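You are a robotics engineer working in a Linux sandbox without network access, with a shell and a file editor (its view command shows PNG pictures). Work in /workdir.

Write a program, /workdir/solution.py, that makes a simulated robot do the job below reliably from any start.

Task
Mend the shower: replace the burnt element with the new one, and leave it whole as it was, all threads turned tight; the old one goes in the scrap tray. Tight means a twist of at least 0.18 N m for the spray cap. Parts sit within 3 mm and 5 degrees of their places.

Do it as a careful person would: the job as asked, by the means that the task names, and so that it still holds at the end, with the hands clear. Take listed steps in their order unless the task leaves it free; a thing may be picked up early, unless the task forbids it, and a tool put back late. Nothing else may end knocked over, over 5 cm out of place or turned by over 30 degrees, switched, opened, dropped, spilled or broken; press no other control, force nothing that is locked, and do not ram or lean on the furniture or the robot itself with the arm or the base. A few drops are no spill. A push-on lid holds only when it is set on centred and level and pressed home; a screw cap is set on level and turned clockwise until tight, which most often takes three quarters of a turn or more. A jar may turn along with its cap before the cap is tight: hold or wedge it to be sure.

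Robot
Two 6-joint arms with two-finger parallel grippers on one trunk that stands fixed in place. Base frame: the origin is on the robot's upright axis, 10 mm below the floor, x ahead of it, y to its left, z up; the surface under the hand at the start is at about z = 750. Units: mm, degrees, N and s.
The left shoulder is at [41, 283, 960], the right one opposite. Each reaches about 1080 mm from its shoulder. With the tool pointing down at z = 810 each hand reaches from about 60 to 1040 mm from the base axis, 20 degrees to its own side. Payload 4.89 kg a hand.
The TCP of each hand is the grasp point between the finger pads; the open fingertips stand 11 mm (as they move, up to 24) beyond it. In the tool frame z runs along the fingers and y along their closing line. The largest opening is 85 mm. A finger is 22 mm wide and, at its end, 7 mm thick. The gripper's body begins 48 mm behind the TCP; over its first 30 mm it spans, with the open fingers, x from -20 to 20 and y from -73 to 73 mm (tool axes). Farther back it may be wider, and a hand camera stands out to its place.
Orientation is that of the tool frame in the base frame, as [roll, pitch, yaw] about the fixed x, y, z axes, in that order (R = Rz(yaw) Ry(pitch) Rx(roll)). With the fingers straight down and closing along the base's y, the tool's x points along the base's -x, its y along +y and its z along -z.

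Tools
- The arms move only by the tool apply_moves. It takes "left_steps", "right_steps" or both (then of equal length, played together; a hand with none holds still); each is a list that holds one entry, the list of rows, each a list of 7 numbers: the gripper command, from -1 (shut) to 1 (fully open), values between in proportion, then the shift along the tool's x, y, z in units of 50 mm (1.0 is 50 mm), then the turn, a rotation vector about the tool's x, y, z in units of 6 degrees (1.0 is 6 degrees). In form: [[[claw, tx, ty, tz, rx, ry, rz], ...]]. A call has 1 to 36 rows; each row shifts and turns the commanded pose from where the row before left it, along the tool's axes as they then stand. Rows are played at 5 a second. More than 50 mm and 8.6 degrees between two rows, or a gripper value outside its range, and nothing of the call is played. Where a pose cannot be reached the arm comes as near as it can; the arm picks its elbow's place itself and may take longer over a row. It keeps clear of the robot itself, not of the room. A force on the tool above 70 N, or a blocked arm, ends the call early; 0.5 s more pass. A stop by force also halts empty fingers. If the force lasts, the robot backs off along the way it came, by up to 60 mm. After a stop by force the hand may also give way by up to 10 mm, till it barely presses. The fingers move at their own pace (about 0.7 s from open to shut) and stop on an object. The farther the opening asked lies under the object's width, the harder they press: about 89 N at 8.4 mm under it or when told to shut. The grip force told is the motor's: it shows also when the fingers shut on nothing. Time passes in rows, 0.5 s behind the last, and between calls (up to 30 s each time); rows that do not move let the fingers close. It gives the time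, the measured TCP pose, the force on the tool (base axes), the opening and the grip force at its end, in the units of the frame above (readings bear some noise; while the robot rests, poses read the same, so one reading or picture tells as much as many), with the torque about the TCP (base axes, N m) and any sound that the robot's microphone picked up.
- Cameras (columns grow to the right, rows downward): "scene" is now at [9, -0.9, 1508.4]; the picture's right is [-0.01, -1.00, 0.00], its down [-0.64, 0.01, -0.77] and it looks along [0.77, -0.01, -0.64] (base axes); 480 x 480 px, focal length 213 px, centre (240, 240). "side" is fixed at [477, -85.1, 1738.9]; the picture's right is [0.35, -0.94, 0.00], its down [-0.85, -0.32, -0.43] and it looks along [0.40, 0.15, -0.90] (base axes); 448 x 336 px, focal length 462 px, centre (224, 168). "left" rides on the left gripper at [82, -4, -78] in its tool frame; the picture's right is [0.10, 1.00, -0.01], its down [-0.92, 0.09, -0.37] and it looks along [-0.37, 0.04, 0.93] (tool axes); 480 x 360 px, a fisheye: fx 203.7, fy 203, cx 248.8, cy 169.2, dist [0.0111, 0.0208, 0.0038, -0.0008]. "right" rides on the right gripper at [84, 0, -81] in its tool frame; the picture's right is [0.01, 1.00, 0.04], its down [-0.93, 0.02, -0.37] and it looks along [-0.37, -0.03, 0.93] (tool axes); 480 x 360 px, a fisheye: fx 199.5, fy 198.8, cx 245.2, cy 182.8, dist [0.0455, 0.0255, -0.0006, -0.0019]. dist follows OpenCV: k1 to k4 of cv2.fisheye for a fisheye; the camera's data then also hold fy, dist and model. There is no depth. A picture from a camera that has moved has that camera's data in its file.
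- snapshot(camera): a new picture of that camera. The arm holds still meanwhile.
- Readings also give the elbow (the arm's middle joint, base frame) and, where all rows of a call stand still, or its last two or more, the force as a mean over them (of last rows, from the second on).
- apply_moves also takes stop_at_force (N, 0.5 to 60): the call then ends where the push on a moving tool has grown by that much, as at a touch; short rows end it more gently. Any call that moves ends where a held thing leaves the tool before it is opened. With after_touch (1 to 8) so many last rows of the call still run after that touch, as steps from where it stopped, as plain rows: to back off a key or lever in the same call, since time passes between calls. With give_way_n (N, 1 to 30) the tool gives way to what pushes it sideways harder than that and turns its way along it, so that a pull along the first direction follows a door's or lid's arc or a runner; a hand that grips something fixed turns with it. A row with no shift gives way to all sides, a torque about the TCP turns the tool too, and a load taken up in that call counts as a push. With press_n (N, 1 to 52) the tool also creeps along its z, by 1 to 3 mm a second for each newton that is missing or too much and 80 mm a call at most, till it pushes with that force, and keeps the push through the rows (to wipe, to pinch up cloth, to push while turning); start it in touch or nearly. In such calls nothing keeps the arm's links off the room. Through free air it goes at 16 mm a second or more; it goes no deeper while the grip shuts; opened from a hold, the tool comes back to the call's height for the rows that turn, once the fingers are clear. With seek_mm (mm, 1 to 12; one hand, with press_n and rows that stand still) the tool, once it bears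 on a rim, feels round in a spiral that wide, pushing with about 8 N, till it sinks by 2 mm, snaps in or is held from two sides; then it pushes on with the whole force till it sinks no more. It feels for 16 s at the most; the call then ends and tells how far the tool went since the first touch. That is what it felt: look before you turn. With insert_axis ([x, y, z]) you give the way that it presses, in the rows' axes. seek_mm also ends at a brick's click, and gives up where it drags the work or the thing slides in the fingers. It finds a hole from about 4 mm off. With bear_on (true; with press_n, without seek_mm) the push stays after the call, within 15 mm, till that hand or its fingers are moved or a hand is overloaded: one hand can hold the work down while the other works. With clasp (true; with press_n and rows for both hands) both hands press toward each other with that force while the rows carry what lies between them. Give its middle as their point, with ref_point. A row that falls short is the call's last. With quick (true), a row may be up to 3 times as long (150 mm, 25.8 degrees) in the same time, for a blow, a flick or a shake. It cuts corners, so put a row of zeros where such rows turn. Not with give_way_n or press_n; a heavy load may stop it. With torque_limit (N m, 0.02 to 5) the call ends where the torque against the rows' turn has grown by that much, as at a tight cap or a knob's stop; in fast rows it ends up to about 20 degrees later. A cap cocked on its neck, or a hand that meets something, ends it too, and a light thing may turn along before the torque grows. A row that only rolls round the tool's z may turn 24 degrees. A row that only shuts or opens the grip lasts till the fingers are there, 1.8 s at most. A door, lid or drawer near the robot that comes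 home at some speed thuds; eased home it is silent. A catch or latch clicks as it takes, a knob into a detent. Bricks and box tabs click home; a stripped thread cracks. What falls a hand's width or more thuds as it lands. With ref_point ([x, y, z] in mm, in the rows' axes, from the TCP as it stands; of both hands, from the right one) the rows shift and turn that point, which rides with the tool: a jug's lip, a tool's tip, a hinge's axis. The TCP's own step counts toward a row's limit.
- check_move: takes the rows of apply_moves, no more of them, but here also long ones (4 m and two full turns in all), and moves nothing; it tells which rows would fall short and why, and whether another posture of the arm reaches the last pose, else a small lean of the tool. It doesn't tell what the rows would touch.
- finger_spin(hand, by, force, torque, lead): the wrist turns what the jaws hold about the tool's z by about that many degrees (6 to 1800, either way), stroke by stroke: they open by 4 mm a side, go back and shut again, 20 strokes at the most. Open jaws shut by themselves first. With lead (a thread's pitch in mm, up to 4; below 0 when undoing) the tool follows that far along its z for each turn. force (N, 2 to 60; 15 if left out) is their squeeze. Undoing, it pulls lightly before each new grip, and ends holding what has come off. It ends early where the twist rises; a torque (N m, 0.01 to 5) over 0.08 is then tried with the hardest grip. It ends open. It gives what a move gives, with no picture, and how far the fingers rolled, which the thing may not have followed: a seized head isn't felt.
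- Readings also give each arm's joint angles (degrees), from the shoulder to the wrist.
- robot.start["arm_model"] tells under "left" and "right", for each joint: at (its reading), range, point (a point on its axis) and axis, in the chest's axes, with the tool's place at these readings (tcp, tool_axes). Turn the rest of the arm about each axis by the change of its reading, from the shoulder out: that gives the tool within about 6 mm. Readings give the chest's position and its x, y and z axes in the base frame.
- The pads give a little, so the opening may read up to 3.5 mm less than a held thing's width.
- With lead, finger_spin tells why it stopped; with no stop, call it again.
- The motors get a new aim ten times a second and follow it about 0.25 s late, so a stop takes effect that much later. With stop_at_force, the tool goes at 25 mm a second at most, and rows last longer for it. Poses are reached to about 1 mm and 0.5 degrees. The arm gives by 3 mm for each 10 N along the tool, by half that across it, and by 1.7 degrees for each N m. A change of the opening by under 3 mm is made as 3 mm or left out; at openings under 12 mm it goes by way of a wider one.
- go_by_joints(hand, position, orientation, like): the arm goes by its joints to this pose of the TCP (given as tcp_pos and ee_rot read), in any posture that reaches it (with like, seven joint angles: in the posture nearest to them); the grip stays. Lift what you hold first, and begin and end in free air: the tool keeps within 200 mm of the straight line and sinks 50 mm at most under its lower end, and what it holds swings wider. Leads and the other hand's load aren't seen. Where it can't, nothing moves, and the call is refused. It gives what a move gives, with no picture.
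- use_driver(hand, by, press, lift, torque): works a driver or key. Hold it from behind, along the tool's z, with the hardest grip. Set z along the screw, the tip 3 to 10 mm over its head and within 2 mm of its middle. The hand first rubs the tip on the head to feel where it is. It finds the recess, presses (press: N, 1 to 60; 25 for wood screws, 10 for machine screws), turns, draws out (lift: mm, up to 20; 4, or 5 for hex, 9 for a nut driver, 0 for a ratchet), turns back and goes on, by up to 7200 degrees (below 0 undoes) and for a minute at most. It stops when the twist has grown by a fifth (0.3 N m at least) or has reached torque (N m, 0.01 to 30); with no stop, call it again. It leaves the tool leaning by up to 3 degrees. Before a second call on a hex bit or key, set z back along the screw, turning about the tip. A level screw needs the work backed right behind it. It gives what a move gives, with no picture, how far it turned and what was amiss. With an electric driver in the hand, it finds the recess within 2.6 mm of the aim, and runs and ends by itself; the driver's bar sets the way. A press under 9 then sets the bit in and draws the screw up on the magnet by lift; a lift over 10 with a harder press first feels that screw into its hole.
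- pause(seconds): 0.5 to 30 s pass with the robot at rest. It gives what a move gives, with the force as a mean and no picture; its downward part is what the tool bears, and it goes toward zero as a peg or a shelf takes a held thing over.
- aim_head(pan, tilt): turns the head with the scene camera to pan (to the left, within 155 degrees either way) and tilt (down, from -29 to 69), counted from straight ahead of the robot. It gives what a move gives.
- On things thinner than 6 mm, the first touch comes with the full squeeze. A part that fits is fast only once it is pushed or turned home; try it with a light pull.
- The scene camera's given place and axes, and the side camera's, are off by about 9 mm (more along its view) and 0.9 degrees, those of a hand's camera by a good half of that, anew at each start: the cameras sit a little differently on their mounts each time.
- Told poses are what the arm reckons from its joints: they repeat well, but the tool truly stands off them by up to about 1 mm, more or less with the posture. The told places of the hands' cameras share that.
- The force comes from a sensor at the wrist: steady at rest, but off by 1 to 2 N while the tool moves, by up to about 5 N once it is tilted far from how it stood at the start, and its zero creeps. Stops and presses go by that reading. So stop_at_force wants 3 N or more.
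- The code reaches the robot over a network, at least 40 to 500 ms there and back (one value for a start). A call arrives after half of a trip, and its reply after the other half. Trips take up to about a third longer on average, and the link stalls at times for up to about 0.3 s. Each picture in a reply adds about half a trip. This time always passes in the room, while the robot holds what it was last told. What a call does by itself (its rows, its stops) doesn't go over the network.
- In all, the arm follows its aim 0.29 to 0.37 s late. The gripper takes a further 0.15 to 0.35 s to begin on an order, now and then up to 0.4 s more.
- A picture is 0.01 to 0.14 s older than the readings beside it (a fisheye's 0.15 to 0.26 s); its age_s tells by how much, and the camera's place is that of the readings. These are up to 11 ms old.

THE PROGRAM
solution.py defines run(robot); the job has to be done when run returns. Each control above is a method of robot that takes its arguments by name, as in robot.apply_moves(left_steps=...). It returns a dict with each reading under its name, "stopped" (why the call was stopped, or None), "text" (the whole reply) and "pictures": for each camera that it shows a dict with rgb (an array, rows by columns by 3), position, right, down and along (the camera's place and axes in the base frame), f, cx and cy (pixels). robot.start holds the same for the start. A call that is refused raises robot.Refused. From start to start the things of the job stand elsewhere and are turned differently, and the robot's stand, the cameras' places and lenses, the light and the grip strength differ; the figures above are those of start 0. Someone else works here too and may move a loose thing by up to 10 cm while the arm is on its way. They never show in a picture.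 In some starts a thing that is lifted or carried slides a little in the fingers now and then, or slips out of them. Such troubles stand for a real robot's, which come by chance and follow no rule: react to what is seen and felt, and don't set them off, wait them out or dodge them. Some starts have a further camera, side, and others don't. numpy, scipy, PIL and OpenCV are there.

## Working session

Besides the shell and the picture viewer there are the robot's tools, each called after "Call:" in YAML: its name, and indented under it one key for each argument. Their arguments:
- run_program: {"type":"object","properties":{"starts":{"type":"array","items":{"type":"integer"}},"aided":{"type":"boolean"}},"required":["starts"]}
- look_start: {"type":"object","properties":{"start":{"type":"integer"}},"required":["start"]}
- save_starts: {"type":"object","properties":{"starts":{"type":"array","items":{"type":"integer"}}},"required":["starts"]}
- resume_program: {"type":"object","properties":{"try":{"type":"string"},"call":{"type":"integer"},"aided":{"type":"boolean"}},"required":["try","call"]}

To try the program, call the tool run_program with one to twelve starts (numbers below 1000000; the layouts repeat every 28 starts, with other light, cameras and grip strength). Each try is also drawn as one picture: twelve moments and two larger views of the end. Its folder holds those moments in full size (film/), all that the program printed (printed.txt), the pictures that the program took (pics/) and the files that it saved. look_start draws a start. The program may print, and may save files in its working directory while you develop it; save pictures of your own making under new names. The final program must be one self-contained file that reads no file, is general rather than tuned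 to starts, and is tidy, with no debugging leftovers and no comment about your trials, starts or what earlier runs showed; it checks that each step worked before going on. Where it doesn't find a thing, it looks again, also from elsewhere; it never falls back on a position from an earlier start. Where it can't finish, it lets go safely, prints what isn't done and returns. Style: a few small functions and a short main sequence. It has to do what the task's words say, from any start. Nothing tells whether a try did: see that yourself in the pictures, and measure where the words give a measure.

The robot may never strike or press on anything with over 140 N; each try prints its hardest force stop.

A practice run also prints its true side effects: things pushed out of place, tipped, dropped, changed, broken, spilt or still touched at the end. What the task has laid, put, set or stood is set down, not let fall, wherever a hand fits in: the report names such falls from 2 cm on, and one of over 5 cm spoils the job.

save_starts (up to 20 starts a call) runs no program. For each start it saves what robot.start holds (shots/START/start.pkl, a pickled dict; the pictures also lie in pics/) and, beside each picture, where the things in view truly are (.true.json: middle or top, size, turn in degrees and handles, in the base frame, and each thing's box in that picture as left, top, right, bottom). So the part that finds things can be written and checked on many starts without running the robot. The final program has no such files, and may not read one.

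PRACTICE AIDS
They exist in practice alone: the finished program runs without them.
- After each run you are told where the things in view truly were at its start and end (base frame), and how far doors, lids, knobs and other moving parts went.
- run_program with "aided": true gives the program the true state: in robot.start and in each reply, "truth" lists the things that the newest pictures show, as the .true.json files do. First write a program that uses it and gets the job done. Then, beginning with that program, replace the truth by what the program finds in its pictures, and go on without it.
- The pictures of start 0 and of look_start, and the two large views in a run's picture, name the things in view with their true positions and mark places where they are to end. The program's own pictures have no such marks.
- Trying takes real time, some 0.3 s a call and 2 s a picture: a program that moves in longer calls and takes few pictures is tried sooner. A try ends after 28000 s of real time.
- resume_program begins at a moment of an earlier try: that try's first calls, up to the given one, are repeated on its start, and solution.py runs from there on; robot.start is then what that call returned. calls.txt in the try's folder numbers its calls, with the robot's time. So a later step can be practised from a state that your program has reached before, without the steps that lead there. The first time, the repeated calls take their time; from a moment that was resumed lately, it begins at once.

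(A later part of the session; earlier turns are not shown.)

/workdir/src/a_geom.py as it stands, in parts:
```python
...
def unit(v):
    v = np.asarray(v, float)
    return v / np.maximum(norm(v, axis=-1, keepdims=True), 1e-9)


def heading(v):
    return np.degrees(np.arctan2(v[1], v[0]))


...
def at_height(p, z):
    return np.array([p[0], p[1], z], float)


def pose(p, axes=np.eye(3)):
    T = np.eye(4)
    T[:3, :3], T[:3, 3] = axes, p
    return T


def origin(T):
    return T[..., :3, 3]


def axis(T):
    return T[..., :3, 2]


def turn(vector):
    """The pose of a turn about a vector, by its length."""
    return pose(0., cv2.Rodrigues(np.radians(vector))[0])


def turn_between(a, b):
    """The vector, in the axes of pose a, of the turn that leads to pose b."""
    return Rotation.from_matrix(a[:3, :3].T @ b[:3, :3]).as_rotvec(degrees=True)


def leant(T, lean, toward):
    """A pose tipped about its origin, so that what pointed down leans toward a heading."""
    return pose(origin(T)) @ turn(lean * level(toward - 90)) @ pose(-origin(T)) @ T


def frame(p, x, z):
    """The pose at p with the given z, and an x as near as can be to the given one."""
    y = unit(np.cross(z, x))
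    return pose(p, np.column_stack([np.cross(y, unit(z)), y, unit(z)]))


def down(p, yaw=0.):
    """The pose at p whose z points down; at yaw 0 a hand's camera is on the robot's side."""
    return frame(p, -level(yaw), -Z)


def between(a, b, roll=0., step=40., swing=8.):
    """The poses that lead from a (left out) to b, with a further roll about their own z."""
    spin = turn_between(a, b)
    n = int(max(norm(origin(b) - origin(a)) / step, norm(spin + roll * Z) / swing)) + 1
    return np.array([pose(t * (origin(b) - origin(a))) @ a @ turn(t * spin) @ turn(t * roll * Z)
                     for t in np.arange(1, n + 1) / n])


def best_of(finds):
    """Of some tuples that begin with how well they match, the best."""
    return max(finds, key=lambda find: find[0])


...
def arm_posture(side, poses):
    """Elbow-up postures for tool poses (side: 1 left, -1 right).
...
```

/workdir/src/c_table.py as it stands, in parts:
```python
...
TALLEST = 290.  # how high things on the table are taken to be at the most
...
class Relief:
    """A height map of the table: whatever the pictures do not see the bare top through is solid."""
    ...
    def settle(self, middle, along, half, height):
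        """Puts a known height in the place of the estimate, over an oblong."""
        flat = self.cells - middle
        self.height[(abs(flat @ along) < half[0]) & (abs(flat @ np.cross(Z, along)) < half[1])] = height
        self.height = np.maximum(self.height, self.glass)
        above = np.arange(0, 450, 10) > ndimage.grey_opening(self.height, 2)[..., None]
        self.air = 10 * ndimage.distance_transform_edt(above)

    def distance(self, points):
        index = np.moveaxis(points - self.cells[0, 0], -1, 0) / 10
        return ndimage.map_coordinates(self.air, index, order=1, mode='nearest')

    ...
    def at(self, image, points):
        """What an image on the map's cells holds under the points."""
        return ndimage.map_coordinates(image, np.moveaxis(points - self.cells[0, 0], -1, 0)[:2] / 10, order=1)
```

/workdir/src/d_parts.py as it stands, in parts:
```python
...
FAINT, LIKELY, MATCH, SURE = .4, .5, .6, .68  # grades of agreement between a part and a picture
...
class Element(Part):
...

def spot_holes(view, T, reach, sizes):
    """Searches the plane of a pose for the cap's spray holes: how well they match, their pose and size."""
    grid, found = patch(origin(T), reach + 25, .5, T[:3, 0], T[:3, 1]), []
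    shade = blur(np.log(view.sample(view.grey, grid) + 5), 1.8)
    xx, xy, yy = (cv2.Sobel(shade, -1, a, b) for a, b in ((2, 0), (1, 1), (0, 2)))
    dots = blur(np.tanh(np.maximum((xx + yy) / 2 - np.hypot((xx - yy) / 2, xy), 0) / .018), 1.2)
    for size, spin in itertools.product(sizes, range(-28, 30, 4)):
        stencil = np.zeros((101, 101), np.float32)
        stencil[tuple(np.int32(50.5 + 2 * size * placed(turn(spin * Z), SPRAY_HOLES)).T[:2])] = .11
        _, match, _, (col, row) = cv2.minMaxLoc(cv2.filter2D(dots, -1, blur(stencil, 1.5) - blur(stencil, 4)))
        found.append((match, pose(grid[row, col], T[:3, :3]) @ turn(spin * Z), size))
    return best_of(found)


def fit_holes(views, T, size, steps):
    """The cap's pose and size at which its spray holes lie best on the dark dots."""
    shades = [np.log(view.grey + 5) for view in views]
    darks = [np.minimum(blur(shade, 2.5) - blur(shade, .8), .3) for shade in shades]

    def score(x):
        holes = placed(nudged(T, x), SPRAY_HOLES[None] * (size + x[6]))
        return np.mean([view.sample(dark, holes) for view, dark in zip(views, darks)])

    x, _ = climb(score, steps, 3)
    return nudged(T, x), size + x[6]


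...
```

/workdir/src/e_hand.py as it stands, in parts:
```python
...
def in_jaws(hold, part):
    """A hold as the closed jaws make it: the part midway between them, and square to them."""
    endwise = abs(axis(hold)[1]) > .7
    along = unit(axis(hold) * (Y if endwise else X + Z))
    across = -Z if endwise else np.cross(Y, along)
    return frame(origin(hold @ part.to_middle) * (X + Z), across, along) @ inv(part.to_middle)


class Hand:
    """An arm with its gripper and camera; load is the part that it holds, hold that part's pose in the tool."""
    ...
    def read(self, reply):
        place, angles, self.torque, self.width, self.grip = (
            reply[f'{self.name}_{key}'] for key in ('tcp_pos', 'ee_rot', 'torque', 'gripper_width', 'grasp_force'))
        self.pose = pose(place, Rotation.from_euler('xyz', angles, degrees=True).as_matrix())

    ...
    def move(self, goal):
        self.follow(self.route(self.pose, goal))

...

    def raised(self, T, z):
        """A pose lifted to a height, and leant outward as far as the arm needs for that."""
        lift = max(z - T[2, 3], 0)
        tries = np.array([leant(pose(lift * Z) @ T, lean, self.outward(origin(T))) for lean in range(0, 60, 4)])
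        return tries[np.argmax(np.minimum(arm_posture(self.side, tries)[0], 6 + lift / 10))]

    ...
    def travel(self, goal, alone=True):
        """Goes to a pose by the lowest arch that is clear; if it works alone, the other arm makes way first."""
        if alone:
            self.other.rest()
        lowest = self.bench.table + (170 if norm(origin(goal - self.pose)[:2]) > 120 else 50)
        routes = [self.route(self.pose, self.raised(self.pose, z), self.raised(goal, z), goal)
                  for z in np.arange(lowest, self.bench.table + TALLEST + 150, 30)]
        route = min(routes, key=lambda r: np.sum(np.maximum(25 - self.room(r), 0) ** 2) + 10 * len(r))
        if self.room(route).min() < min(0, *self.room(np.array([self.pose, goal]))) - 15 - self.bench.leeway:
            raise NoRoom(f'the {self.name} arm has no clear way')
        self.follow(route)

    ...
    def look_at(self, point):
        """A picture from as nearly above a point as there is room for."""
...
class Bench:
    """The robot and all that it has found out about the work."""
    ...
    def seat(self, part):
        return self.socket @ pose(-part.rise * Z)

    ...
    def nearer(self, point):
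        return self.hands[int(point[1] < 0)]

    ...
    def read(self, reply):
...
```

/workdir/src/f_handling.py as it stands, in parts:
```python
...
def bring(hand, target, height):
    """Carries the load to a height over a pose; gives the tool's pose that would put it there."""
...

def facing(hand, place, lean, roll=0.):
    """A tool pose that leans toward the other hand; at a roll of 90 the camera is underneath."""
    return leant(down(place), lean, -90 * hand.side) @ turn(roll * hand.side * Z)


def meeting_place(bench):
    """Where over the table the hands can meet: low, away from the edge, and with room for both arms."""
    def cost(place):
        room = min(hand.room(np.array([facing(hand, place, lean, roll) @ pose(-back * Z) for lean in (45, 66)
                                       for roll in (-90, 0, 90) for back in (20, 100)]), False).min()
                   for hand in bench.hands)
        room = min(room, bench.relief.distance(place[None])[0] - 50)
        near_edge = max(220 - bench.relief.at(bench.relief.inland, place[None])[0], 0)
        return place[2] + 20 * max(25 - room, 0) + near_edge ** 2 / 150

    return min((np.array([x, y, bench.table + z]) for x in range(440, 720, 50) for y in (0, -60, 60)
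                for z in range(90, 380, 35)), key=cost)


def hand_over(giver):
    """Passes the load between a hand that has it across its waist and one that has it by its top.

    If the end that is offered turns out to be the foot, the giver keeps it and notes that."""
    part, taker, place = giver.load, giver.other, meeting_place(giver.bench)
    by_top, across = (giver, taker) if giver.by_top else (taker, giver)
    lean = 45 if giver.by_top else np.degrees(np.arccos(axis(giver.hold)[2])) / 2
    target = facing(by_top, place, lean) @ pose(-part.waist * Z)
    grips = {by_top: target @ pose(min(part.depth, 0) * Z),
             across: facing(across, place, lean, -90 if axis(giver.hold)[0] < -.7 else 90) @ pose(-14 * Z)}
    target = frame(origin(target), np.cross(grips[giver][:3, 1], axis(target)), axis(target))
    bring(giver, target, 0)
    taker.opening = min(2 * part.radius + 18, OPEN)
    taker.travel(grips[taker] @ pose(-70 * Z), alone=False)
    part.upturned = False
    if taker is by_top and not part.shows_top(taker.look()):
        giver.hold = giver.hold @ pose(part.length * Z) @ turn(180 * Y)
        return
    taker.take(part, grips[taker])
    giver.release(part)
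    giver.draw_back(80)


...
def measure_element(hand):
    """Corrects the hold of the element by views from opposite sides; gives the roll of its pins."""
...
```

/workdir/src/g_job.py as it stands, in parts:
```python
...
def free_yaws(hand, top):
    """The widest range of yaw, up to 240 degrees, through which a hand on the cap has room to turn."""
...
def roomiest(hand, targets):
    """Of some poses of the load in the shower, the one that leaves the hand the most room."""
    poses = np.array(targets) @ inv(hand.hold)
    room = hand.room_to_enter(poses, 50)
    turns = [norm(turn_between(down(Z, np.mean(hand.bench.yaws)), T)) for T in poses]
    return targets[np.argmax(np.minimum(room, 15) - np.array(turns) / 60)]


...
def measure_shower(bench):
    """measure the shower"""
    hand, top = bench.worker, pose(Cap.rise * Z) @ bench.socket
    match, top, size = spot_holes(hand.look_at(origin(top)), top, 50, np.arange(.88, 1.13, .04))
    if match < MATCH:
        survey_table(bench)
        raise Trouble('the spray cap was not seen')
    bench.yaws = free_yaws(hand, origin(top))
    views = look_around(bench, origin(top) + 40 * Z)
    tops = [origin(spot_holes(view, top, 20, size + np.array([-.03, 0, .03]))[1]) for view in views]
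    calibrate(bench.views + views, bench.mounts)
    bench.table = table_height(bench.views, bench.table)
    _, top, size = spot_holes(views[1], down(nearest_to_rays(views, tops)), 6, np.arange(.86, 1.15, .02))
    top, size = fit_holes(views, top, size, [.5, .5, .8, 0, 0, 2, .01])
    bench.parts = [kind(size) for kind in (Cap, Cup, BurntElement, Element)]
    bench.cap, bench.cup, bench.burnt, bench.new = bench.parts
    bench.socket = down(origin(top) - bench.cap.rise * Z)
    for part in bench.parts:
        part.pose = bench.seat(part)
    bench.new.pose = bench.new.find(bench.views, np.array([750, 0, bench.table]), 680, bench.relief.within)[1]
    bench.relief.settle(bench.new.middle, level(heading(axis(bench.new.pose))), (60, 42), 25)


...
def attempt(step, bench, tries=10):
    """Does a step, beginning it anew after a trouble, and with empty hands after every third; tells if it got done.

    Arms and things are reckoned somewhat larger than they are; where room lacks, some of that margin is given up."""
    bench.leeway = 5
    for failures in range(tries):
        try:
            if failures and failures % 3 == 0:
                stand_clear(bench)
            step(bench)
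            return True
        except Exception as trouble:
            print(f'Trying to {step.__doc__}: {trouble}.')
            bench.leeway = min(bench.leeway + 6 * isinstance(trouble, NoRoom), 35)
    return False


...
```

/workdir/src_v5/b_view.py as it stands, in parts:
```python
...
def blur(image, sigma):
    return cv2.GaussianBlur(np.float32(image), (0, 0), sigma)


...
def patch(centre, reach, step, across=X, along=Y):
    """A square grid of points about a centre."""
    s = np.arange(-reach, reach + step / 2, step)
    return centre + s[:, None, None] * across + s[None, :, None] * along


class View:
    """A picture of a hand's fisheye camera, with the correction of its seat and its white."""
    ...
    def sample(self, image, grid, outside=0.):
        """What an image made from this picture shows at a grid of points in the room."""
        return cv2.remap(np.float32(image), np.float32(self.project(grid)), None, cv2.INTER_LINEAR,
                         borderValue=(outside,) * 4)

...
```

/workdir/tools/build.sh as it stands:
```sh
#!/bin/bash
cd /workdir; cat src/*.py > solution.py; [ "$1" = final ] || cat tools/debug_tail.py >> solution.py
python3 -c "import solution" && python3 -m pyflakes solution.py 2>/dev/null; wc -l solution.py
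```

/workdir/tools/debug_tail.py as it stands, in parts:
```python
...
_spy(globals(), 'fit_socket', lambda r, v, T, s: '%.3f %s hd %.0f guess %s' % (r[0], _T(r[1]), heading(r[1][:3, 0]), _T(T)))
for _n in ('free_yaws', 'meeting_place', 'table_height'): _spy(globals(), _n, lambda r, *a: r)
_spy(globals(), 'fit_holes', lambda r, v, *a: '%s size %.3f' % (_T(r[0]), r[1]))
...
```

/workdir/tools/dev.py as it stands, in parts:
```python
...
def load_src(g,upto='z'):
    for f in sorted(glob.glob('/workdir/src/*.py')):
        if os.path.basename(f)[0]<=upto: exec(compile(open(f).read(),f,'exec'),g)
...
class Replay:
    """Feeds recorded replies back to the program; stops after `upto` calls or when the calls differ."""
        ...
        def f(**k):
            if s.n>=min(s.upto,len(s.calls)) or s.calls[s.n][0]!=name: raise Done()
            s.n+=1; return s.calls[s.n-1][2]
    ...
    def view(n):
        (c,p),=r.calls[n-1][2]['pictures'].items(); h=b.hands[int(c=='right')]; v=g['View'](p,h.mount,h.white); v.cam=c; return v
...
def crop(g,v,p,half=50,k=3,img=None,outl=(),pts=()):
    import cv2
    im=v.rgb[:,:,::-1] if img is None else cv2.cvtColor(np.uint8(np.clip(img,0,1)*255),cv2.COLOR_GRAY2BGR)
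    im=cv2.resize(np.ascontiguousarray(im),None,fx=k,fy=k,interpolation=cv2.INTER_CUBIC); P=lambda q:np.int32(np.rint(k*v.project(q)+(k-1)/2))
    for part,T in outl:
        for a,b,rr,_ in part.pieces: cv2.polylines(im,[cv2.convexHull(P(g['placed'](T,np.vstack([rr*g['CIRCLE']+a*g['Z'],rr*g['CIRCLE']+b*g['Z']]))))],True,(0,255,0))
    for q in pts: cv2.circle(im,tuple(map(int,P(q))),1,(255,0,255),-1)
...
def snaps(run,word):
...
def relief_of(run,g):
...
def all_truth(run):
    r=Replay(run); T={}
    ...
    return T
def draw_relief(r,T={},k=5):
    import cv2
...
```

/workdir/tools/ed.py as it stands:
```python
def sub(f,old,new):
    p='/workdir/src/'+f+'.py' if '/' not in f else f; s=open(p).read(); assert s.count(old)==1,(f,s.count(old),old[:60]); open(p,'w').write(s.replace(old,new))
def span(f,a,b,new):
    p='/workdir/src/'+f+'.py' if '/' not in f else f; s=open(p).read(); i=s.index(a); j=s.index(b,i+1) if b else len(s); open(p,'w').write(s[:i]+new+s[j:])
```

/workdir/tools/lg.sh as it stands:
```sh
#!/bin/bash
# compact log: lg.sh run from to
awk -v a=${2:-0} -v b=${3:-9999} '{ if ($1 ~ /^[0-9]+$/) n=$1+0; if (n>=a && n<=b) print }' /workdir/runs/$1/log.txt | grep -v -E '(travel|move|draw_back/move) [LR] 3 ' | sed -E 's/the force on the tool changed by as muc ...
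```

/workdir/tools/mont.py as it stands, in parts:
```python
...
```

```bash
cd /workdir && python3 - <<'E'
import sys; sys.path.insert(0,'tools')
from ed import *
span('f_handling','def facing(','def hand_over(','''def facing(hand, place, lean, roll=0.):
    """A tool pose at a meeting place that leans toward the other hand; at a roll of 90 the camera is underneath."""
    return place @ leant(down(0 * Z), lean, -90 * hand.side) @ turn(roll * hand.side * Z)


def meeting_place(bench):
    """The pose along whose y the hands meet: with room for both, low, and away from the shower and the table's edge."""
    relief = bench.relief
    places = np.array([pose([x, y, bench.table + z]) @ turn(yaw * Z) for yaw in (0, -15, 15, -30, 30)
                       for x in range(440, 900, 25) for y in range(-350, 351, 50) for z in range(90, 380, 35)])
    points = origin(places)
    room = relief.distance(points) - 50
    for hand, lean, roll, back in itertools.product(bench.hands, (40, 55, 68), (-100, 0, 100), (15, 115)):
        room = np.minimum(room, hand.room(facing(hand, places, lean, roll) @ pose(-back * Z), False))
    rolls_off = 50 + .55 * (points[:, 2] - bench.table)
    gaps = relief.at(relief.inland, points), norm((points - origin(bench.socket))[:, :2], axis=1)
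    return places[np.argmin(np.maximum(25 - room, 0) + [30, 20] @ np.exp(-(gaps / rolls_off)))]


''')
E
sed -i "s/for _n in ('free_yaws', 'meeting_place', 'table_height')/_spy(globals(), 'meeting_place', lambda r, b: '%s yaw %.0f' % (origin(r), heading(r[:3, 0])))\nfor _n in ('free_yaws', 'table_height')/" tools/debug_tail.py
cat > exp/t_meet2.py <<'E'
import sys; sys.path.insert(0,'tools')
from dev import *
from multiprocessing import Pool
load_src(globals()); cv2.setNumThreads(1)
R0=Replay('033_start81')
def job(f):
    d=pickle.load(open(f,'rb')); b=Bench(R0); r=Relief.__new__(Relief); r.__dict__=d; r.glass=0*r.height; r.settle(np.zeros(3),X,(0,0),0); b.relief=r; b.table=r.cells[0,0,2]; b.leeway=5
    b.socket=down(at_height(d['truth']['spray cap']['centre'],b.table+72)); b.worker=w=b.nearer(origin(b.socket)); h=w.other; b.new=e=Element(1.); b.parts=[e]
    t=d['truth']['new element']; r.settle(np.array(t['centre']),X,(55,55),25)
    rec=[]
    def follow(s,poses):
        rec.append((s.room(poses,False).min(),arm_posture(s.side,poses)[0].min(),sys._getframe(2).f_code.co_name)); s.pose=poses[-1]
        if s.load: s.load.pose=s.pose@s.hold
    Hand.follow=follow; Hand.look=lambda s:None; Hand.jaws=lambda s,o:None; globals()['inspect']=lambda h:None
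    Element.fit=lambda s,v,T,st:(1,T); Element.pin_roll=lambda *a:0
    def take(s,p,g): s.move(g); s.load,s.hold=p,in_jaws(inv(s.pose)@p.pose,p)
    Hand.take=take
    w.pose=down([480,400*w.side,1125]); h.pose=down([480,400*h.side,1125]); h.load=e; h.hold=frame([29,0,14],-Z,-X); e.pose=h.pose@h.hold
    t0=time.time(); P=meeting_place(b); dt=time.time()-t0; err=''
    try:
        hand_over(h); measure_element(w); b.yaws=free_yaws(w,origin(b.socket)+62*Z); bring(w,roomiest(w,[b.seat(e)@turn(a*Z) for a in(0,90,180,270)]),38)
    except Trouble as x: err=str(x)+str(len(rec))
    return f.split('start')[1][:-4],*np.int32(origin(P)-b.table*Z),round(heading(P[:3,0])),'r',int(min(x[0] for x in rec)),'s',int(min(x[1] for x in rec)),err
o=Pool(2).map(job,sorted(glob.glob('rcache/*.pkl')),1)
for x in o:
    if x[6]<5 or x[8]<1 or x[9]: print(*x,end=' | ')
print(np.mean([x[1:5] for x in o],0))
E
time python3 exp/t_meet2.py
```

```text
0 790 -150 195 -15 r -414 s -214 the left arm has no clear way15 | 14 865 -100 300 0 r -452 s -252 the left arm has no clear way15 | 21 865 150 125 0 r -461 s -261 the right arm has no clear way15 | 25 815 150 125 0 r -420 s -220  | 27 765 200 370 -15 r -305 s -105  | 3 715 -300 125 15 r -333 s -133  | 6 565 -250 125 15 r -545 s -345  | 8 690 100 125 -15 r -506 s -306  | 29 615 -300 125 0 r -594 s -394  | 33 740 -300 160 -15 r -318 s -118 the right arm has no clear way6 | 35 565 -250 125 15 r -543 s -343  | 39 765 350 125 -15 r -742 s -542  | 40 640 200 125 -15 r -548 s -348  | 45 865 0 125 15 r -577 s -377  | 48 890 100 195 0 r -487 s -287 the right arm has no clear way15 | 28 815 250 195 -15 r -681 s -481  | 30 665 250 125 30 r -311 s -111  | 31 715 -300 125 15 r -332 s -132  | 32 890 -100 230 0 r -483 s -283 the left arm has no clear way15 | 36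 690 100 125 -15 r -506 s -306  | 37 865 50 300 0 r -478 s -278  | 38 890 100 160 0 r -496 s -296 the right arm has no clear way15 | 41 740 -350 125 15 r -317 s -117  | 42 765 -350 125 15 r -317 s -117  | 46 790 -150 125 15 r -355 s -155  | 52 890 -50 230 0 r -566 s -366 the right arm has no clear way15 | 34 840 200 160 -15 r -363 s -163  | 44 790 -100 265 -15 r -429 s -229 the left arm has no clear way15 | 49 890 100 160 0 r -498 s -298 the right arm has no clear way15 | 51 565 -350 125 0 r -611 s -411  | 53 815 150 125 0 r -420 s -220  | 43 765 300 125 -15 r -309 s -109  | 47 865 150 160 0 r -451 s -251  | 55 840 150 300 0 r -404 s -204  | 56 690 -200 160 -30 r -345 s -145 the left arm has no clear way15 | 57 865 50 125 15 r -551 s -351  | 58 715 200 125 30 r -376 s -176 the right arm has no clear way15 | 59 765 350 125 -15 r -740 s -540  | 60 865 -150 230 0 r -436 s -236 the left arm has no clear way15 | 61 865 -150 160 0 r -452 s -252  | 62 565 -250 125 15 r -545 s -345  | 50 740 -350 125 15 r -725 s -525  | 63 590 -350 230 -30 r -537 s -337  | 64 890 -100 160 0 r -495 s -295 the left arm has no clear way15 | 65 665 50 125 -30 r -279 s -79  | 66 890 100 160 0 r -496 s -296 the right arm has no clear way15 | 67 790 -250 125 0 r -354 s -154  | 68 790 300 125 -15 r -719 s -519  | 69 890 -100 195 0 r -486 s -286  | 70 815 -300 160 15 r -307 s -107  | 71 790 250 125 -15 r -307 s -107  | 72 765 -250 125 -15 r -365 s -165  | 54 765 350 125 -15 r -741 s -541  | 73 840 -50 160 15 r -573 s -373  | 74 715 350 125 0 r -690 s -490  | 75 865 150 160 0 r -451 s -251  | 76 890 100 195 0 r -486 s -286 the right arm has no clear way15 | 77 840 50 160 15 r -527 s -327 the right arm has no clear way15 | 78 590 -250 125 15 r -557 s -357  | 79 765 350 160 -15 r -308 s -108  | 80 765 50 125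 15 r -466 s -266  | 81 815 150 125 0 r -420 s -220  | 82 540 350 125 0 r -600 s -400  | 83 815 200 125 15 r -433 s -233 the right arm has no clear way15 | [771.64   4.69 158.91  -0.47]
real	2m29.301s
user	4m54.272s
sys	0m0.642s
```

```bash
cd /workdir && sed -e 's/^o=Pool.*/o=[]/; /^print(np.mean/d' -e "s/    return f.split('start')/    print(origin(P),heading(P[:3,0]),w.name,[(int(a),int(b),c[:6]) for a,b,c in rec]); return f.split('start')/" exp/t_meet2.py > exp/t_meet3.py && cat >> exp/t_meet3.py <<'E'
for s in (6,39,21,3): job(glob.glob(f'rcache/*start{s}.pkl')[0])
E
python3 exp/t_meet3.py | tr -d "',"
```

```text
[ 565. -250.  858.] 14.999999999999998 right [(-485 -285 bring) (-479 -279 bring) (183 104 hand_o) (133 98 take) (-544 -344 draw_b) (120 85 measur) (-545 -345 measur) (107 83 show_f) (42 107 show_f) (108 83 show_f) (42 110 show_f) (123 70 show_f) (37 92 show_f) (47 84 draw_b) (59 70 rest) (119 61 bring) (119 69 bring)]
[765. 350. 855.] -14.999999999999998 left [(-685 -485 bring) (-678 -478 bring) (157 90 hand_o) (103 102 take) (-739 -539 draw_b) (106 81 measur) (-742 -542 measur) (88 84 show_f) (83 47 show_f) (90 87 show_f) (83 47 show_f) (96 73 show_f) (58 49 show_f) (69 69 draw_b) (85 83 rest) (119 34 bring) (119 41 bring)]
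[865. 150. 856.] 0.0 right [(-421 -221 bring) (-421 -221 bring) (153 47 hand_o) (103 33 take) (-461 -261 draw_b) (92 33 measur) (-454 -254 measur) (78 51 show_f) (95 46 show_f) (79 51 show_f) (95 46 show_f) (78 19 show_f) (67 16 show_f) (77 17 draw_b) (97 19 rest)]
[ 715. -300.  872.] 14.999999999999998 left [(-333 -133 bring) (-333 -133 bring) (74 118 hand_o) (38 105 take) (-264 -64 draw_b) (38 99 measur) (-242 -42 measur) (48 102 show_f) (95 80 show_f) (48 64 show_f) (95 80 show_f) (50 44 show_f) (67 62 show_f) (77 54 draw_b) (97 54 rest) (28 10 bring) (32 10 bring)]
```

```bash
cd /workdir && sed -i 's/h.hold=frame(\[29,0,14\],-Z,-X);/sg=1-2*(len(d["truth"])%2); h.hold=in_jaws(frame([29*sg,0,14],-Z,-sg*X),e);/' exp/t_meet2.py && time python3 exp/t_meet2.py | sed 's/arm has no clear //g'
```

```text
0 790 -150 195 -15 r 63 s 12 the left way15 | 14 865 -100 300 0 r 14 s 11 the left way15 | 21 865 150 125 0 r 67 s 16 the right way15 | 33 740 -300 160 -15 r 61 s 0  | 48 890 100 195 0 r 26 s 13 the right way15 | 32 890 -100 230 0 r 26 s 13 the left way15 | 38 890 100 160 0 r 45 s 13 the right way15 | 52 890 -50 230 0 r 30 s 12 the right way15 | 44 790 -100 265 -15 r 29 s 14 the left way15 | 49 890 100 160 0 r 47 s 13 the right way15 | 56 690 -200 160 -30 r 31 s 16 the left way15 | 58 715 200 125 30 r 63 s 17 the right way15 | 60 865 -150 230 0 r 25 s 16 the left way15 | 64 890 -100 160 0 r 50 s 13 the left way15 | 66 890 100 160 0 r 35 s 13 the right way15 | 76 890 100 195 0 r 35 s 13 the right way15 | 77 840 50 160 15 r 30 s 16 the right way15 | 83 815 200 125 15 r 62 s 8 the right way15 | [771.64   4.69 158.91  -0.47]
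real	2m19.710s
user	4m33.244s
sys	0m0.596s
```

```bash
cd /workdir && sed -e 's/^o=Pool.*/o=[]/; /^print(np.mean/d' exp/t_meet2.py > exp/t_meet3.py && cat >> exp/t_meet3.py <<'E'
old=Hand.travel
def tr(self,goal,alone=True):
    b=self.bench
    try: old(self,goal,alone)
    except NoRoom:
        print(origin(self.pose),axis(self.pose),origin(goal),axis(goal),arm_posture(self.side,np.array([self.pose,goal]))[2],self.room(np.array([self.pose,goal])))
        for z in np.arange(b.table+170,b.table+440,90):
            route=self.route(self.pose,self.raised(self.pose,z),self.raised(goal,z),goal)
            s,_,ro=arm_posture(self.side,route); k=self.room(route).argmin()
            print(int(z),len(route),int(self.room(route).min()),k,int(s.min()),route[k][:3,3],route[k][:3,2],int(ro[k]))
        raise
Hand.travel=tr
for s in (0,21,58,56): job(glob.glob(f'rcache/*start{s}.pkl')[0])
E
python3 exp/t_meet3.py | tr -d "',"
```

```text
[803.48 -99.7  967.18] [-0.24 -0.88 -0.41] [856.   72.  918.1] [-0.  0. -1.] [-82.49 -14.74] [63.8  18.78]
919 15 -212 7 -12 [831.76  -7.25 941.24] [-0.32 -0.43 -0.85] -39
1009 19 -222 8 -22 [ 831.76   -7.25 1009.  ] [-0.28 -0.43 -0.86] -40
1099 25 -226 10 -26 [ 827.72  -20.46 1099.  ] [-0.21 -0.53 -0.82] -47
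[865.    97.93 879.18] [-0.    0.91 -0.41] [ 885.  -190.   900.1] [ 0. -0. -1.] [116.07   6.58] [71.24 18.78]
901 16 -200 8 0 [876.43 -66.6  901.  ] [-0.24  0.45 -0.86] 38
991 22 -223 11 -23 [876.43 -66.6  991.  ] [-0.24  0.45 -0.86] 38
1081 28 -223 13 -23 [ 875.    -46.04 1081.  ] [-0.13  0.53 -0.84] 47
[741.04 154.9  882.68] [-0.46  0.79 -0.41] [ 851.  -123.   903.6] [ 0. -0. -1.] [60.58 11.45] [63.49 18.78]
904 13 -201 5 -1 [791.02  28.58 904.5 ] [-0.43  0.43 -0.8 ] 37
994 19 -219 8 -19 [791.02  28.58 994.5 ] [-0.41  0.45 -0.79] 36
1084 26 -228 11 -28 [ 786.85   39.11 1084.5 ] [-0.36  0.51 -0.78] 37
[ 716.04 -154.9   936.68] [-0.46 -0.79 -0.41] [856.   72.  922.6] [-0.  0. -1.] [-61.57 -14.74] [31.35 18.78]
923 13 -207 6 -7 [792.38 -31.14 929.49] [-0.38 -0.35 -0.86] -36
1013 19 -222 8 -22 [ 786.02  -41.45 1013.5 ] [-0.37 -0.4  -0.84] -38
1103 25 -223 10 -23 [ 774.35  -60.36 1103.5 ] [-0.32 -0.51 -0.8 ] -42
```

```bash
cd /workdir && python3 - <<'E'
import sys; sys.path.insert(0,'tools')
from ed import *
sub('e_hand','''    def raised(self, T, z):
        """A pose lifted to a height, and leant outward as far as the arm needs for that."""''','''    def raised(self, T, z, spare):
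        """A pose lifted to a height, and leant outward until the arm has some reach to spare."""''')
sub('e_hand','6 + lift / 10','spare + lift / 10')
sub('e_hand','''self.raised(self.pose, z), self.raised(goal, z), goal)
                  for z in np.arange(lowest, self.bench.table + TALLEST + 150, 30)]''','''self.raised(self.pose, z, spare), self.raised(goal, z, spare), goal)
                  for spare in (6, 30, 60) for z in np.arange(lowest, self.bench.table + TALLEST + 150, 30)]''')
span('f_handling','def meeting_place(','def hand_over(','''def meeting_place(bench):
    """The pose along whose y the hands meet: with room for both, low, and away from table edge, shower and tray."""
    relief = bench.relief
    places = np.array([pose([x, y, bench.table + z]) @ turn(yaw * Z) for yaw in (0, -15, 15, -30, 30)
                       for x in range(440, 900, 25) for y in range(-350, 351, 50) for z in range(95, 380, 35)])
    points = origin(places)
    room = relief.distance(points) - 50
    for hand, lean, roll, back in itertools.product(bench.hands, (42, 55, 66), (-100, 0, 100), (20, 105)):
        room = np.minimum(room, hand.room(facing(hand, places, lean, roll) @ pose(-back * Z), False))
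    gaps = [relief.at(relief.inland, points)] + [norm((points - origin(T))[:, :2], axis=1)
                                                 for T in (bench.socket, bench.tray)]
    risk = [30, 20, 20] @ np.exp(-(gaps / (50 + .55 * (points[:, 2] - bench.table))))
    return places[np.argmin(risk + np.maximum(22 - room, 0))]


''')
E
sed -i "s/b.worker=w=/b.tray=pose([x for n,x in d['truth'].items() if n.startswith('scrap')][0].get('centre',[850,100,740])); b.worker=w=/" exp/t_meet2.py; python3 -c "
import pickle,glob
print({n:list(x)for f in glob.glob('/workdir/rcache/*')[:3] for n,x in pickle.load(open(f,'rb'))['truth'].items() if 'scrap' in n})"; sed -i "s/if n.startswith('scrap')\]\[0\].get('centre',\[850,100,740\])/if n=='scrap tray'][0]['centre']/; s/^print(np.mean.*/print(np.percentile([x[1:5] for x in o],[10,30,50,70,90],axis=0).T)/" exp/t_meet2.py;  time python3 exp/t_meet2.py | sed 's/arm has no clear //g'
```

```text
{'scrap': ['name', 'top', 'size', 'yaw'], 'scrap tray': ['name', 'centre', 'size', 'yaw', 'tilt', 'foot_top_z']}
14 790 -150 270 -15 r 1 s 3  | 44 865 0 165 -15 r 20 s 6 the left way15 | 64 815 -150 130 -15 r 57 s 12 the left way15 | [[ 565.   615.   665.   715.   782.5]
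 [-350.  -300.  -250.  -145.   235. ]
 [  95.    95.    95.    95.   165. ]
 [ -30.   -15.     0.    15.    15. ]]
real	2m49.408s
user	5m31.120s
sys	0m0.779s
```

```bash
cd /workdir && sed -n '/^old=Hand.travel/,$p' exp/t_meet3.py | sed 's/self.pose,z)/self.pose,z,60)/; s/goal,z)/goal,z,60)/; s/(0,21,58,56)/(44,64)/' > /tmp/tail.py; sed -e 's/^o=Pool.*/o=[]/; /^print(np.perc/d' exp/t_meet2.py > exp/t_meet3.py; cat /tmp/tail.py >> exp/t_meet3.py; python3 exp/t_meet3.py
```

```text
[878.48  50.3  934.68] [-0.24 -0.88 -0.41] [856.  224.  915.6] [ 0. -0. -1.] [-59.35  85.57] [58.1  18.78]
916 23 -288 9 -88 [868.84 124.74 926.89] [-0.59 -0.45 -0.67] 13
1006 28 -296 11 -96 [ 868.84  124.74 1006.5 ] [-0.55 -0.47 -0.69] 14
1096 35 -295 14 -95 [ 869.28  121.36 1096.5 ] [-0.44 -0.51 -0.74] 13
[828.48 -99.7  894.18] [-0.24 -0.88 -0.41] [871.  206.  910.1] [-0.  0. -1.] [-81.67  -5.59] [57.81 18.78]
911 15 -205 6 -5 [848.1   41.39 911.  ] [-0.34 -0.5  -0.8 ] -39
1001 21 -212 8 -12 [ 844.83   17.88 1001.  ] [-0.3  -0.58 -0.76] -45
1091 28 -215 11 -15 [ 843.66    9.48 1091.  ] [-0.21 -0.63 -0.75] -48
```

```bash
cd /workdir && python3 - <<'E'
import sys; sys.path.insert(0,'tools')
from ed import *
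span('a_geom','def between(','def best_of(','''def between(a, b, roll=0., step=40., swing=8.):
    """The poses that lead from a (left out) to b, tipping their z the shortest way, with a further roll about it."""
    aim = axis(inv(a) @ b)
    tip = unit(np.cross(Z, aim)) * np.degrees(np.arctan2(norm(aim[:2]), aim[2]))
    spin = (roll + turn_between(a @ turn(tip), b)[2]) * Z
    n = int(max(norm(origin(b - a)) / step, norm(tip + spin) / swing)) + 1
    return np.array([pose(t * origin(b - a)) @ a @ turn(t * tip) @ turn(t * spin) for t in np.arange(1, n + 1) / n])


''')
E
python3 - <<'E'
import sys; sys.path.insert(0,'/workdir/tools')
from dev import *
load_src(globals())
w=0;e=0
for i in range(300):
    a,b=[pose(np.random.rand(3)*100,Rotation.random().as_matrix()) for _ in 'ab']
    if i%3==0: b=a@turn([0,0,i])
    P=between(a,b,360*(i%2)); e=max(e,abs(P[-1]-b).max()); P=[a,*P]; w=max(w,max(norm(turn_between(p,q)) for p,q in zip(P,P[1:])))
print(w,e)
E
time python3 exp/t_meet2.py | sed 's/arm has no clear //g'; tools/lg.sh 034_start89 125 150 180 | grep -v '^ >' | sed 's/fit_element.//'; tools/lg.sh 034_start85 30 45 200
```

```text
8.000000000000025 1.4210854715202004e-14
14 790 -150 270 -15 r 1 s 11  | [[ 565.   615.   665.   715.   782.5]
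 [-350.  -300.  -250.  -145.   235. ]
 [  95.    95.    95.    95.   165. ]
 [ -30.   -15.     0.    15.    15. ]]
125 measure_socket/look_around SNAP left new eleme [885, -274, 742] y-108 t92; spray cap [570, 71, 760] y-119 t0
126 t351 fetch/locate/look_for/look_at/rest/travel L 23 [479.9 400.9 1124.1] [-179.6 -0.1 -179.9] F [0.5 -0.3 -0.7] Tz -0.02 w 85.2 g 0.0 
128 t359 fetch/locate/look_for/look_at/travel R 27 [946.5 -308. 863.9] [179.8 0.1 150.2] F [0.8 -0.1 0.8] Tz 0.01 w 85.2 g 0.1 
130 fetch/locate/look_for/look_at SNAP right new eleme [885, -274, 742] y-108 t92; spray cap [570, 71, 760] y-119 t0
TROUBLE fetch/take_up there is no room to take the new element
131 t364 fetch/locate/look_for/look_at/travel R 5 [946.7 -308.8 864.1] [-179.8 0.3 150.2] F [0.2 0.1 0.4] Tz 0.02 w 85.2 g 0.1 
133 fetch/locate/look_for/look_at SNAP right new eleme [885, -274, 742] y-108 t92; spray cap [570, 71, 760] y-119 t0
TROUBLE fetch/take_up there is no room to take the new element
134 t369 fetch/locate/look_for/look_at/travel R 5 [947.6 -308. 864. ] [-180. -0.3 149.7] F [0.2 -0.9 0.2] Tz 0.01 w 85.2 g 0.1 
136 fetch/locate/look_for/look_at SNAP right new eleme [885, -274, 742] y-108 t92; spray cap [570, 71, 760] y-119 t0
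TROUBLE fetch/take_up there is no room to take the new element
137 t378 stand_clear/rest/travel R 27 [479.6 -398.2 1125.2] [179.8 0.1 179.7] F [0.5 0.4 0.3] Tz 0.02 w 85.2 g 0.0 
139 t387 fetch/locate/look_for/look_at/travel R 27 [945.6 -306.5 861.8] [-179.8 0. 150.4] F [0.1 0.7 -0.2] Tz 0.02 w 85.2 g 0.1 
141 fetch/locate/look_for/look_at SNAP right new eleme [885, -274, 742] y-108 t92; spray cap [570, 71, 760] y-119 t0
TROUBLE fetch/take_up there is no room to take the new element
142 t392 fetch/locate/look_for/look_at/travel R 5 [947.6 -308.3 864.1] [-179.8 0. 149.9] F [-0.4 0.2 -0.3] Tz 0.02 w 85.2 g 0.1 
143 fetch/locate/look_for/look_at SNAP right new eleme [885, -274, 742] y-108 t92; spray cap [570, 71, 760] y-119 t0
144 t396 fetch/take_up/pick/travel R 9 [900.7 -297.1 815.8] [163.1 -11. 177.5] F [1.1 -0.3 -0.1] Tz 0.04 w 33.6 g 0.1 
146 fetch/take_up/pick SNAP right new eleme [885, -274, 742] y-108 t92; spray cap [570, 71, 760] y-119 t0; burnt ele [805, 334, 746] y8 t92
149 fetch/take_up/pick SNAP right new eleme [885, -274, 742] y-108 t92; spray cap [570, 71, 760] y-119 t0
30 t50 survey_table/survey/move L 12 [599.3 330.6 1131.1] [-139.9 0.1 179.8] F [-0.7 -0.7 1.1] Tz 0.1 w 85.1 g 0.1 
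32 survey_table/survey SNAP left new eleme [918, -391, 749] y-164 t92; spray cap [850, -167, 837] y74 t0
33 t55 survey_table/survey/move R 12 [599.8 -330.1 1130.5] [139.8 0.2 -179.9] F [-0.9 -0.9 -1.7] Tz -0.05 w 85.1 g 0.1 
35 survey_table/survey SNAP right new eleme [918, -391, 749] y-164 t92; spray cap [850, -167, 837] y74 t0
 > table_height 736.5
36 t74 measure_shower/look_at/rest/travel L 10 [479.2 400.2 1125.7] [-179.8 -0.1 -179.6] F [0.6 0.4 0.3] Tz 0.0 w 85.1 g 0.1 
38 t80 measure_shower/look_at/travel R 17 [910.8 -200.8 989.5] [-179.7 -0.2 149.6] F [0.1 -0.3 0.4] Tz 0.0 w 85.1 g 0.0 
40 measure_shower/look_at SNAP right new eleme [918, -391, 749] y-164 t92; spray cap [850, -167, 837] y74 t0
41 t86 measure_shower/survey_table/survey/move L 12 [599.4 154.6 1140. ] [-179.8 -0.1 -155.1] F [-0.5 0.4 -0.2] Tz -0.01 w 85.1 g 0.0 
43 measure_shower/survey_table/survey SNAP left new eleme [918, -391, 749] y-164 t92; spray cap [850, -167, 837] y74 t0
44 t91 measure_shower/survey_table/survey/move R 14 [601.2 -155.4 1141.3] [179.9 0. 154.9] F [0. -0.1 -0.2] Tz 0.01 w 85.1 g 0.1 
real	2m44.819s
user	5m25.620s
sys	0m0.707s
```

```bash
cd /workdir && cat > exp/t89.py <<'E'
import sys; sys.path.insert(0,'tools')
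from dev import *
g={}
for f in sorted(glob.glob('src_v5/*.py')): exec(open(f).read(),g)
import cv2
b=relief_of('034_start89',g); im=draw_relief(b.relief,all_truth('034_start89'),5)[100:460,250:730]
r=Replay('034_start89'); p=lambda r,n:list(r.calls[n-1][2]['pictures'].values())[0]['rgb'][:,:,::-1]
r2=Replay('034_start85'); b=g['Bench'](r2); g['survey_table'](b); top=g['pose'](62.6*g['Z'])@b.socket; v=b.worker.look_at(top[:3,3]); m=g['spot_holes'](v,top,50,np.arange(.88,1.13,.04)); print(top[:3,3],m[0],m[1][:3,3],m[2],v.place)
cv2.imwrite('v/a.png',np.vstack([np.hstack([im,p(r,130)]),np.hstack([p(r2,40),cv2.resize(crop(g,v,top[:3,3],60,4),(480,480))[60:420]])]))
E
python3 exp/t89.py
```

```text
[ 850.25 -164.55  871.1 ] 0.3251640498638153 [ 849.25 -167.05  871.1 ] 0.92 [ 830.59 -154.92 1077.25]
```

View /workdir/v/a.png

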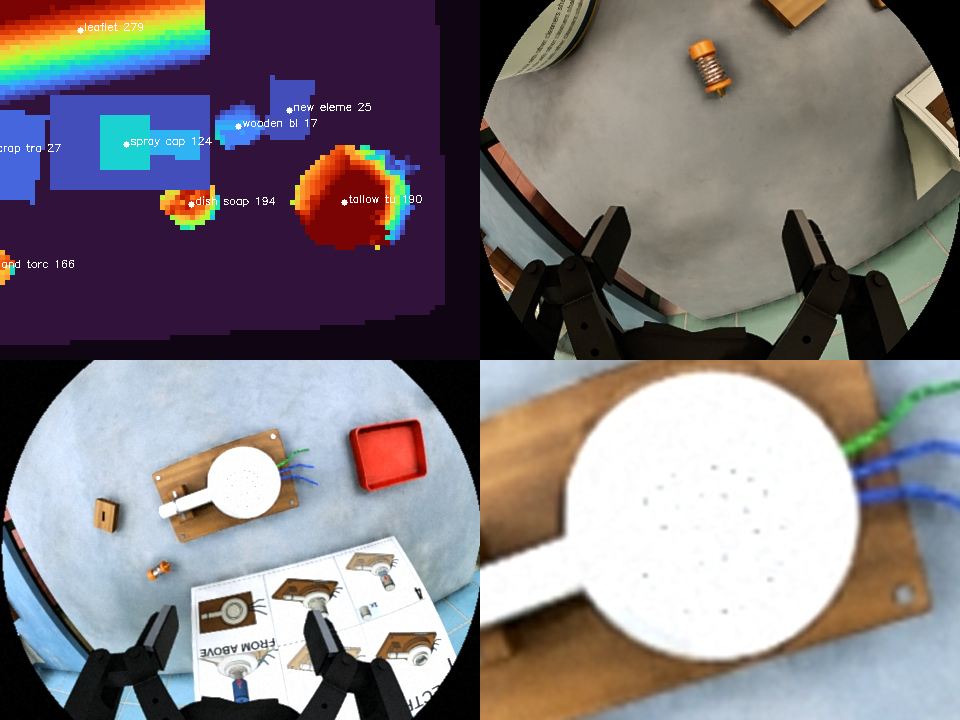

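```bash
cd /workdir && cat > exp/t_over.py <<'E'
import sys; sys.path.insert(0,'tools')
from dev import *
load_src(globals())
import inspect as I
src=open('src/d_parts.py').read(); src=src[src.index('def spot_holes'):src.index('def fit_holes')]
def variant(sc):
    g=dict(globals()); exec(src.replace('/ .018)',f'/ np.interp(blur(view.sample(view.grey, grid), 6), (235, 252), (.018, {sc})))'),g); return g['spot_holes']
F=[spot_holes,variant(.008),variant(.004)]
out=[]
for f in sorted(glob.glob('runs/03[34]*/calls.pkl')):
    run=f.split('/')[1]; r=Replay(run)
    for n in snaps(run,'measure_shower/look')+snaps(run,'_cap look_for')[:2]:
        c=r.calls[n-1][2]; t=c['truth']; t=t.get('things',[]) if isinstance(t,dict) else t; t=[x for x in t if x['name']=='spray cap']
        if not t or t[0]['tilt']>5: continue
        v=View(list(c['pictures'].values())[0],np.zeros(6),np.ones(3)); top=at_height(t[0]['centre'],t[0]['foot_top_z'][1])
        gr=np.median(v.sample(v.grey,patch(top,15,3)))
        if gr>235: out.append((run[9:],n,int(gr),int(norm(v.place-top)),*[round(fn(v,down(top),20,np.arange(.88,1.13,.04))[0],2) for fn in F],round(F[2](v,down(top+[230,0,0]),100,[1.])[0],2)))
for x in sorted(out,key=lambda x:x[4])[:14]: print(*x)
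print(len(out),max(x[-1] for x in out))
E
time python3 exp/t_over.py
```

```text
85 40 254 202 0.32 0.47 0.58 0.33
85 81 254 202 0.62 0.86 1.01 0.29
85 310 254 164 0.7 0.89 0.99 0.31
85 115 254 163 0.8 0.99 1.08 0.35
75 43 254 144 0.85 1.03 1.12 0.32
85 87 253 148 0.98 1.08 1.11 0.36
90 44 254 145 0.98 1.18 1.26 0.37
85 84 252 147 1.0 1.14 1.2 0.32
85 90 254 148 1.0 1.13 1.18 0.31
93 48 254 147 1.02 1.2 1.27 0.25
80 40 253 189 1.05 1.23 1.3 0.32
73 40 254 187 1.14 1.25 1.29 0.33
91 40 254 203 1.14 1.29 1.35 0.24
82 39 253 206 1.17 1.25 1.29 0.34
53 0.51
real	0m42.719s
user	0m42.087s
sys	0m0.848s
```

```bash
cd /workdir && python3 - <<'E'
import sys; sys.path.insert(0,'tools')
from ed import *
sub('d_parts','''    shade = blur(np.log(view.sample(view.grey, grid) + 5), 1.8)
''','''    grey = view.sample(view.grey, grid)
    shade, contrast = blur(np.log(grey + 5), 1.8), np.interp(blur(grey, 6), (235, 252), (.018, .004))
''')
sub('d_parts','xy), 0) / .018), 1.2)','xy), 0) / contrast), 1.2)')
sub('d_parts','''how well they match, their pose and size."""
    grid, found = patch(origin(T)''','''how well they match, their pose and size.

    Where the picture is overexposed, fainter dots count."""
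    grid, found = patch(origin(T)''')
sub('g_job','''hand.look_at(origin(top)), top, 50, np.arange(.88, 1.13, .04))
    if match < MATCH:''','''hand.look_at(origin(top) - 30 * Z), top, 50, np.arange(.88, 1.13, .04))
    if match < LIKELY:''')
sub('g_job','NoRoom), 35)','NoRoom), 41)')
E
tools/build.sh; python3 tools/clear.py 034 | cut -c1-150 | head -20
```

```text
1662 solution.py
034 73 spray bottle 33 91 remove_cup/put_aside/park/set_down/let_go/release/ 18
034 77 hand soap bottle 14 109 scrap_burnt/set_down/bring/travel 16
034 81 tallow tub 180 18 survey_table/survey/move 8
034 84 cotton pad pack 41 95 remove_cup/put_aside/locate/look_for/look_at/trave 0
034 85 hand torch 72 249 fit_element/measure_element/draw_back/move 20
034 86 hand soap bottle 32 312 fit_element/fetch/locate/look_for/look_at/travel 5
034 88 cotton pad pack 37 233 fit_cup/leave_seated/let_go/release/jaws 6
034 89 tallow tub 28 147 fit_element/fetch/take_up/pick/move 6
034 90 hair cream tub 59 111 scrap_burnt/set_down/let_go/draw_back/move 1
034 91 citric acid beaker 34 193 fit_element/fetch/take_up/pick/take/feel 6
034 92 dish soap bottle 22 337 fit_cup/fetch/locate/look_for/look_at/travel 6
034 93 dish soap bottle 37 132 scrap_burnt/set_down/bring/travel 17
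```

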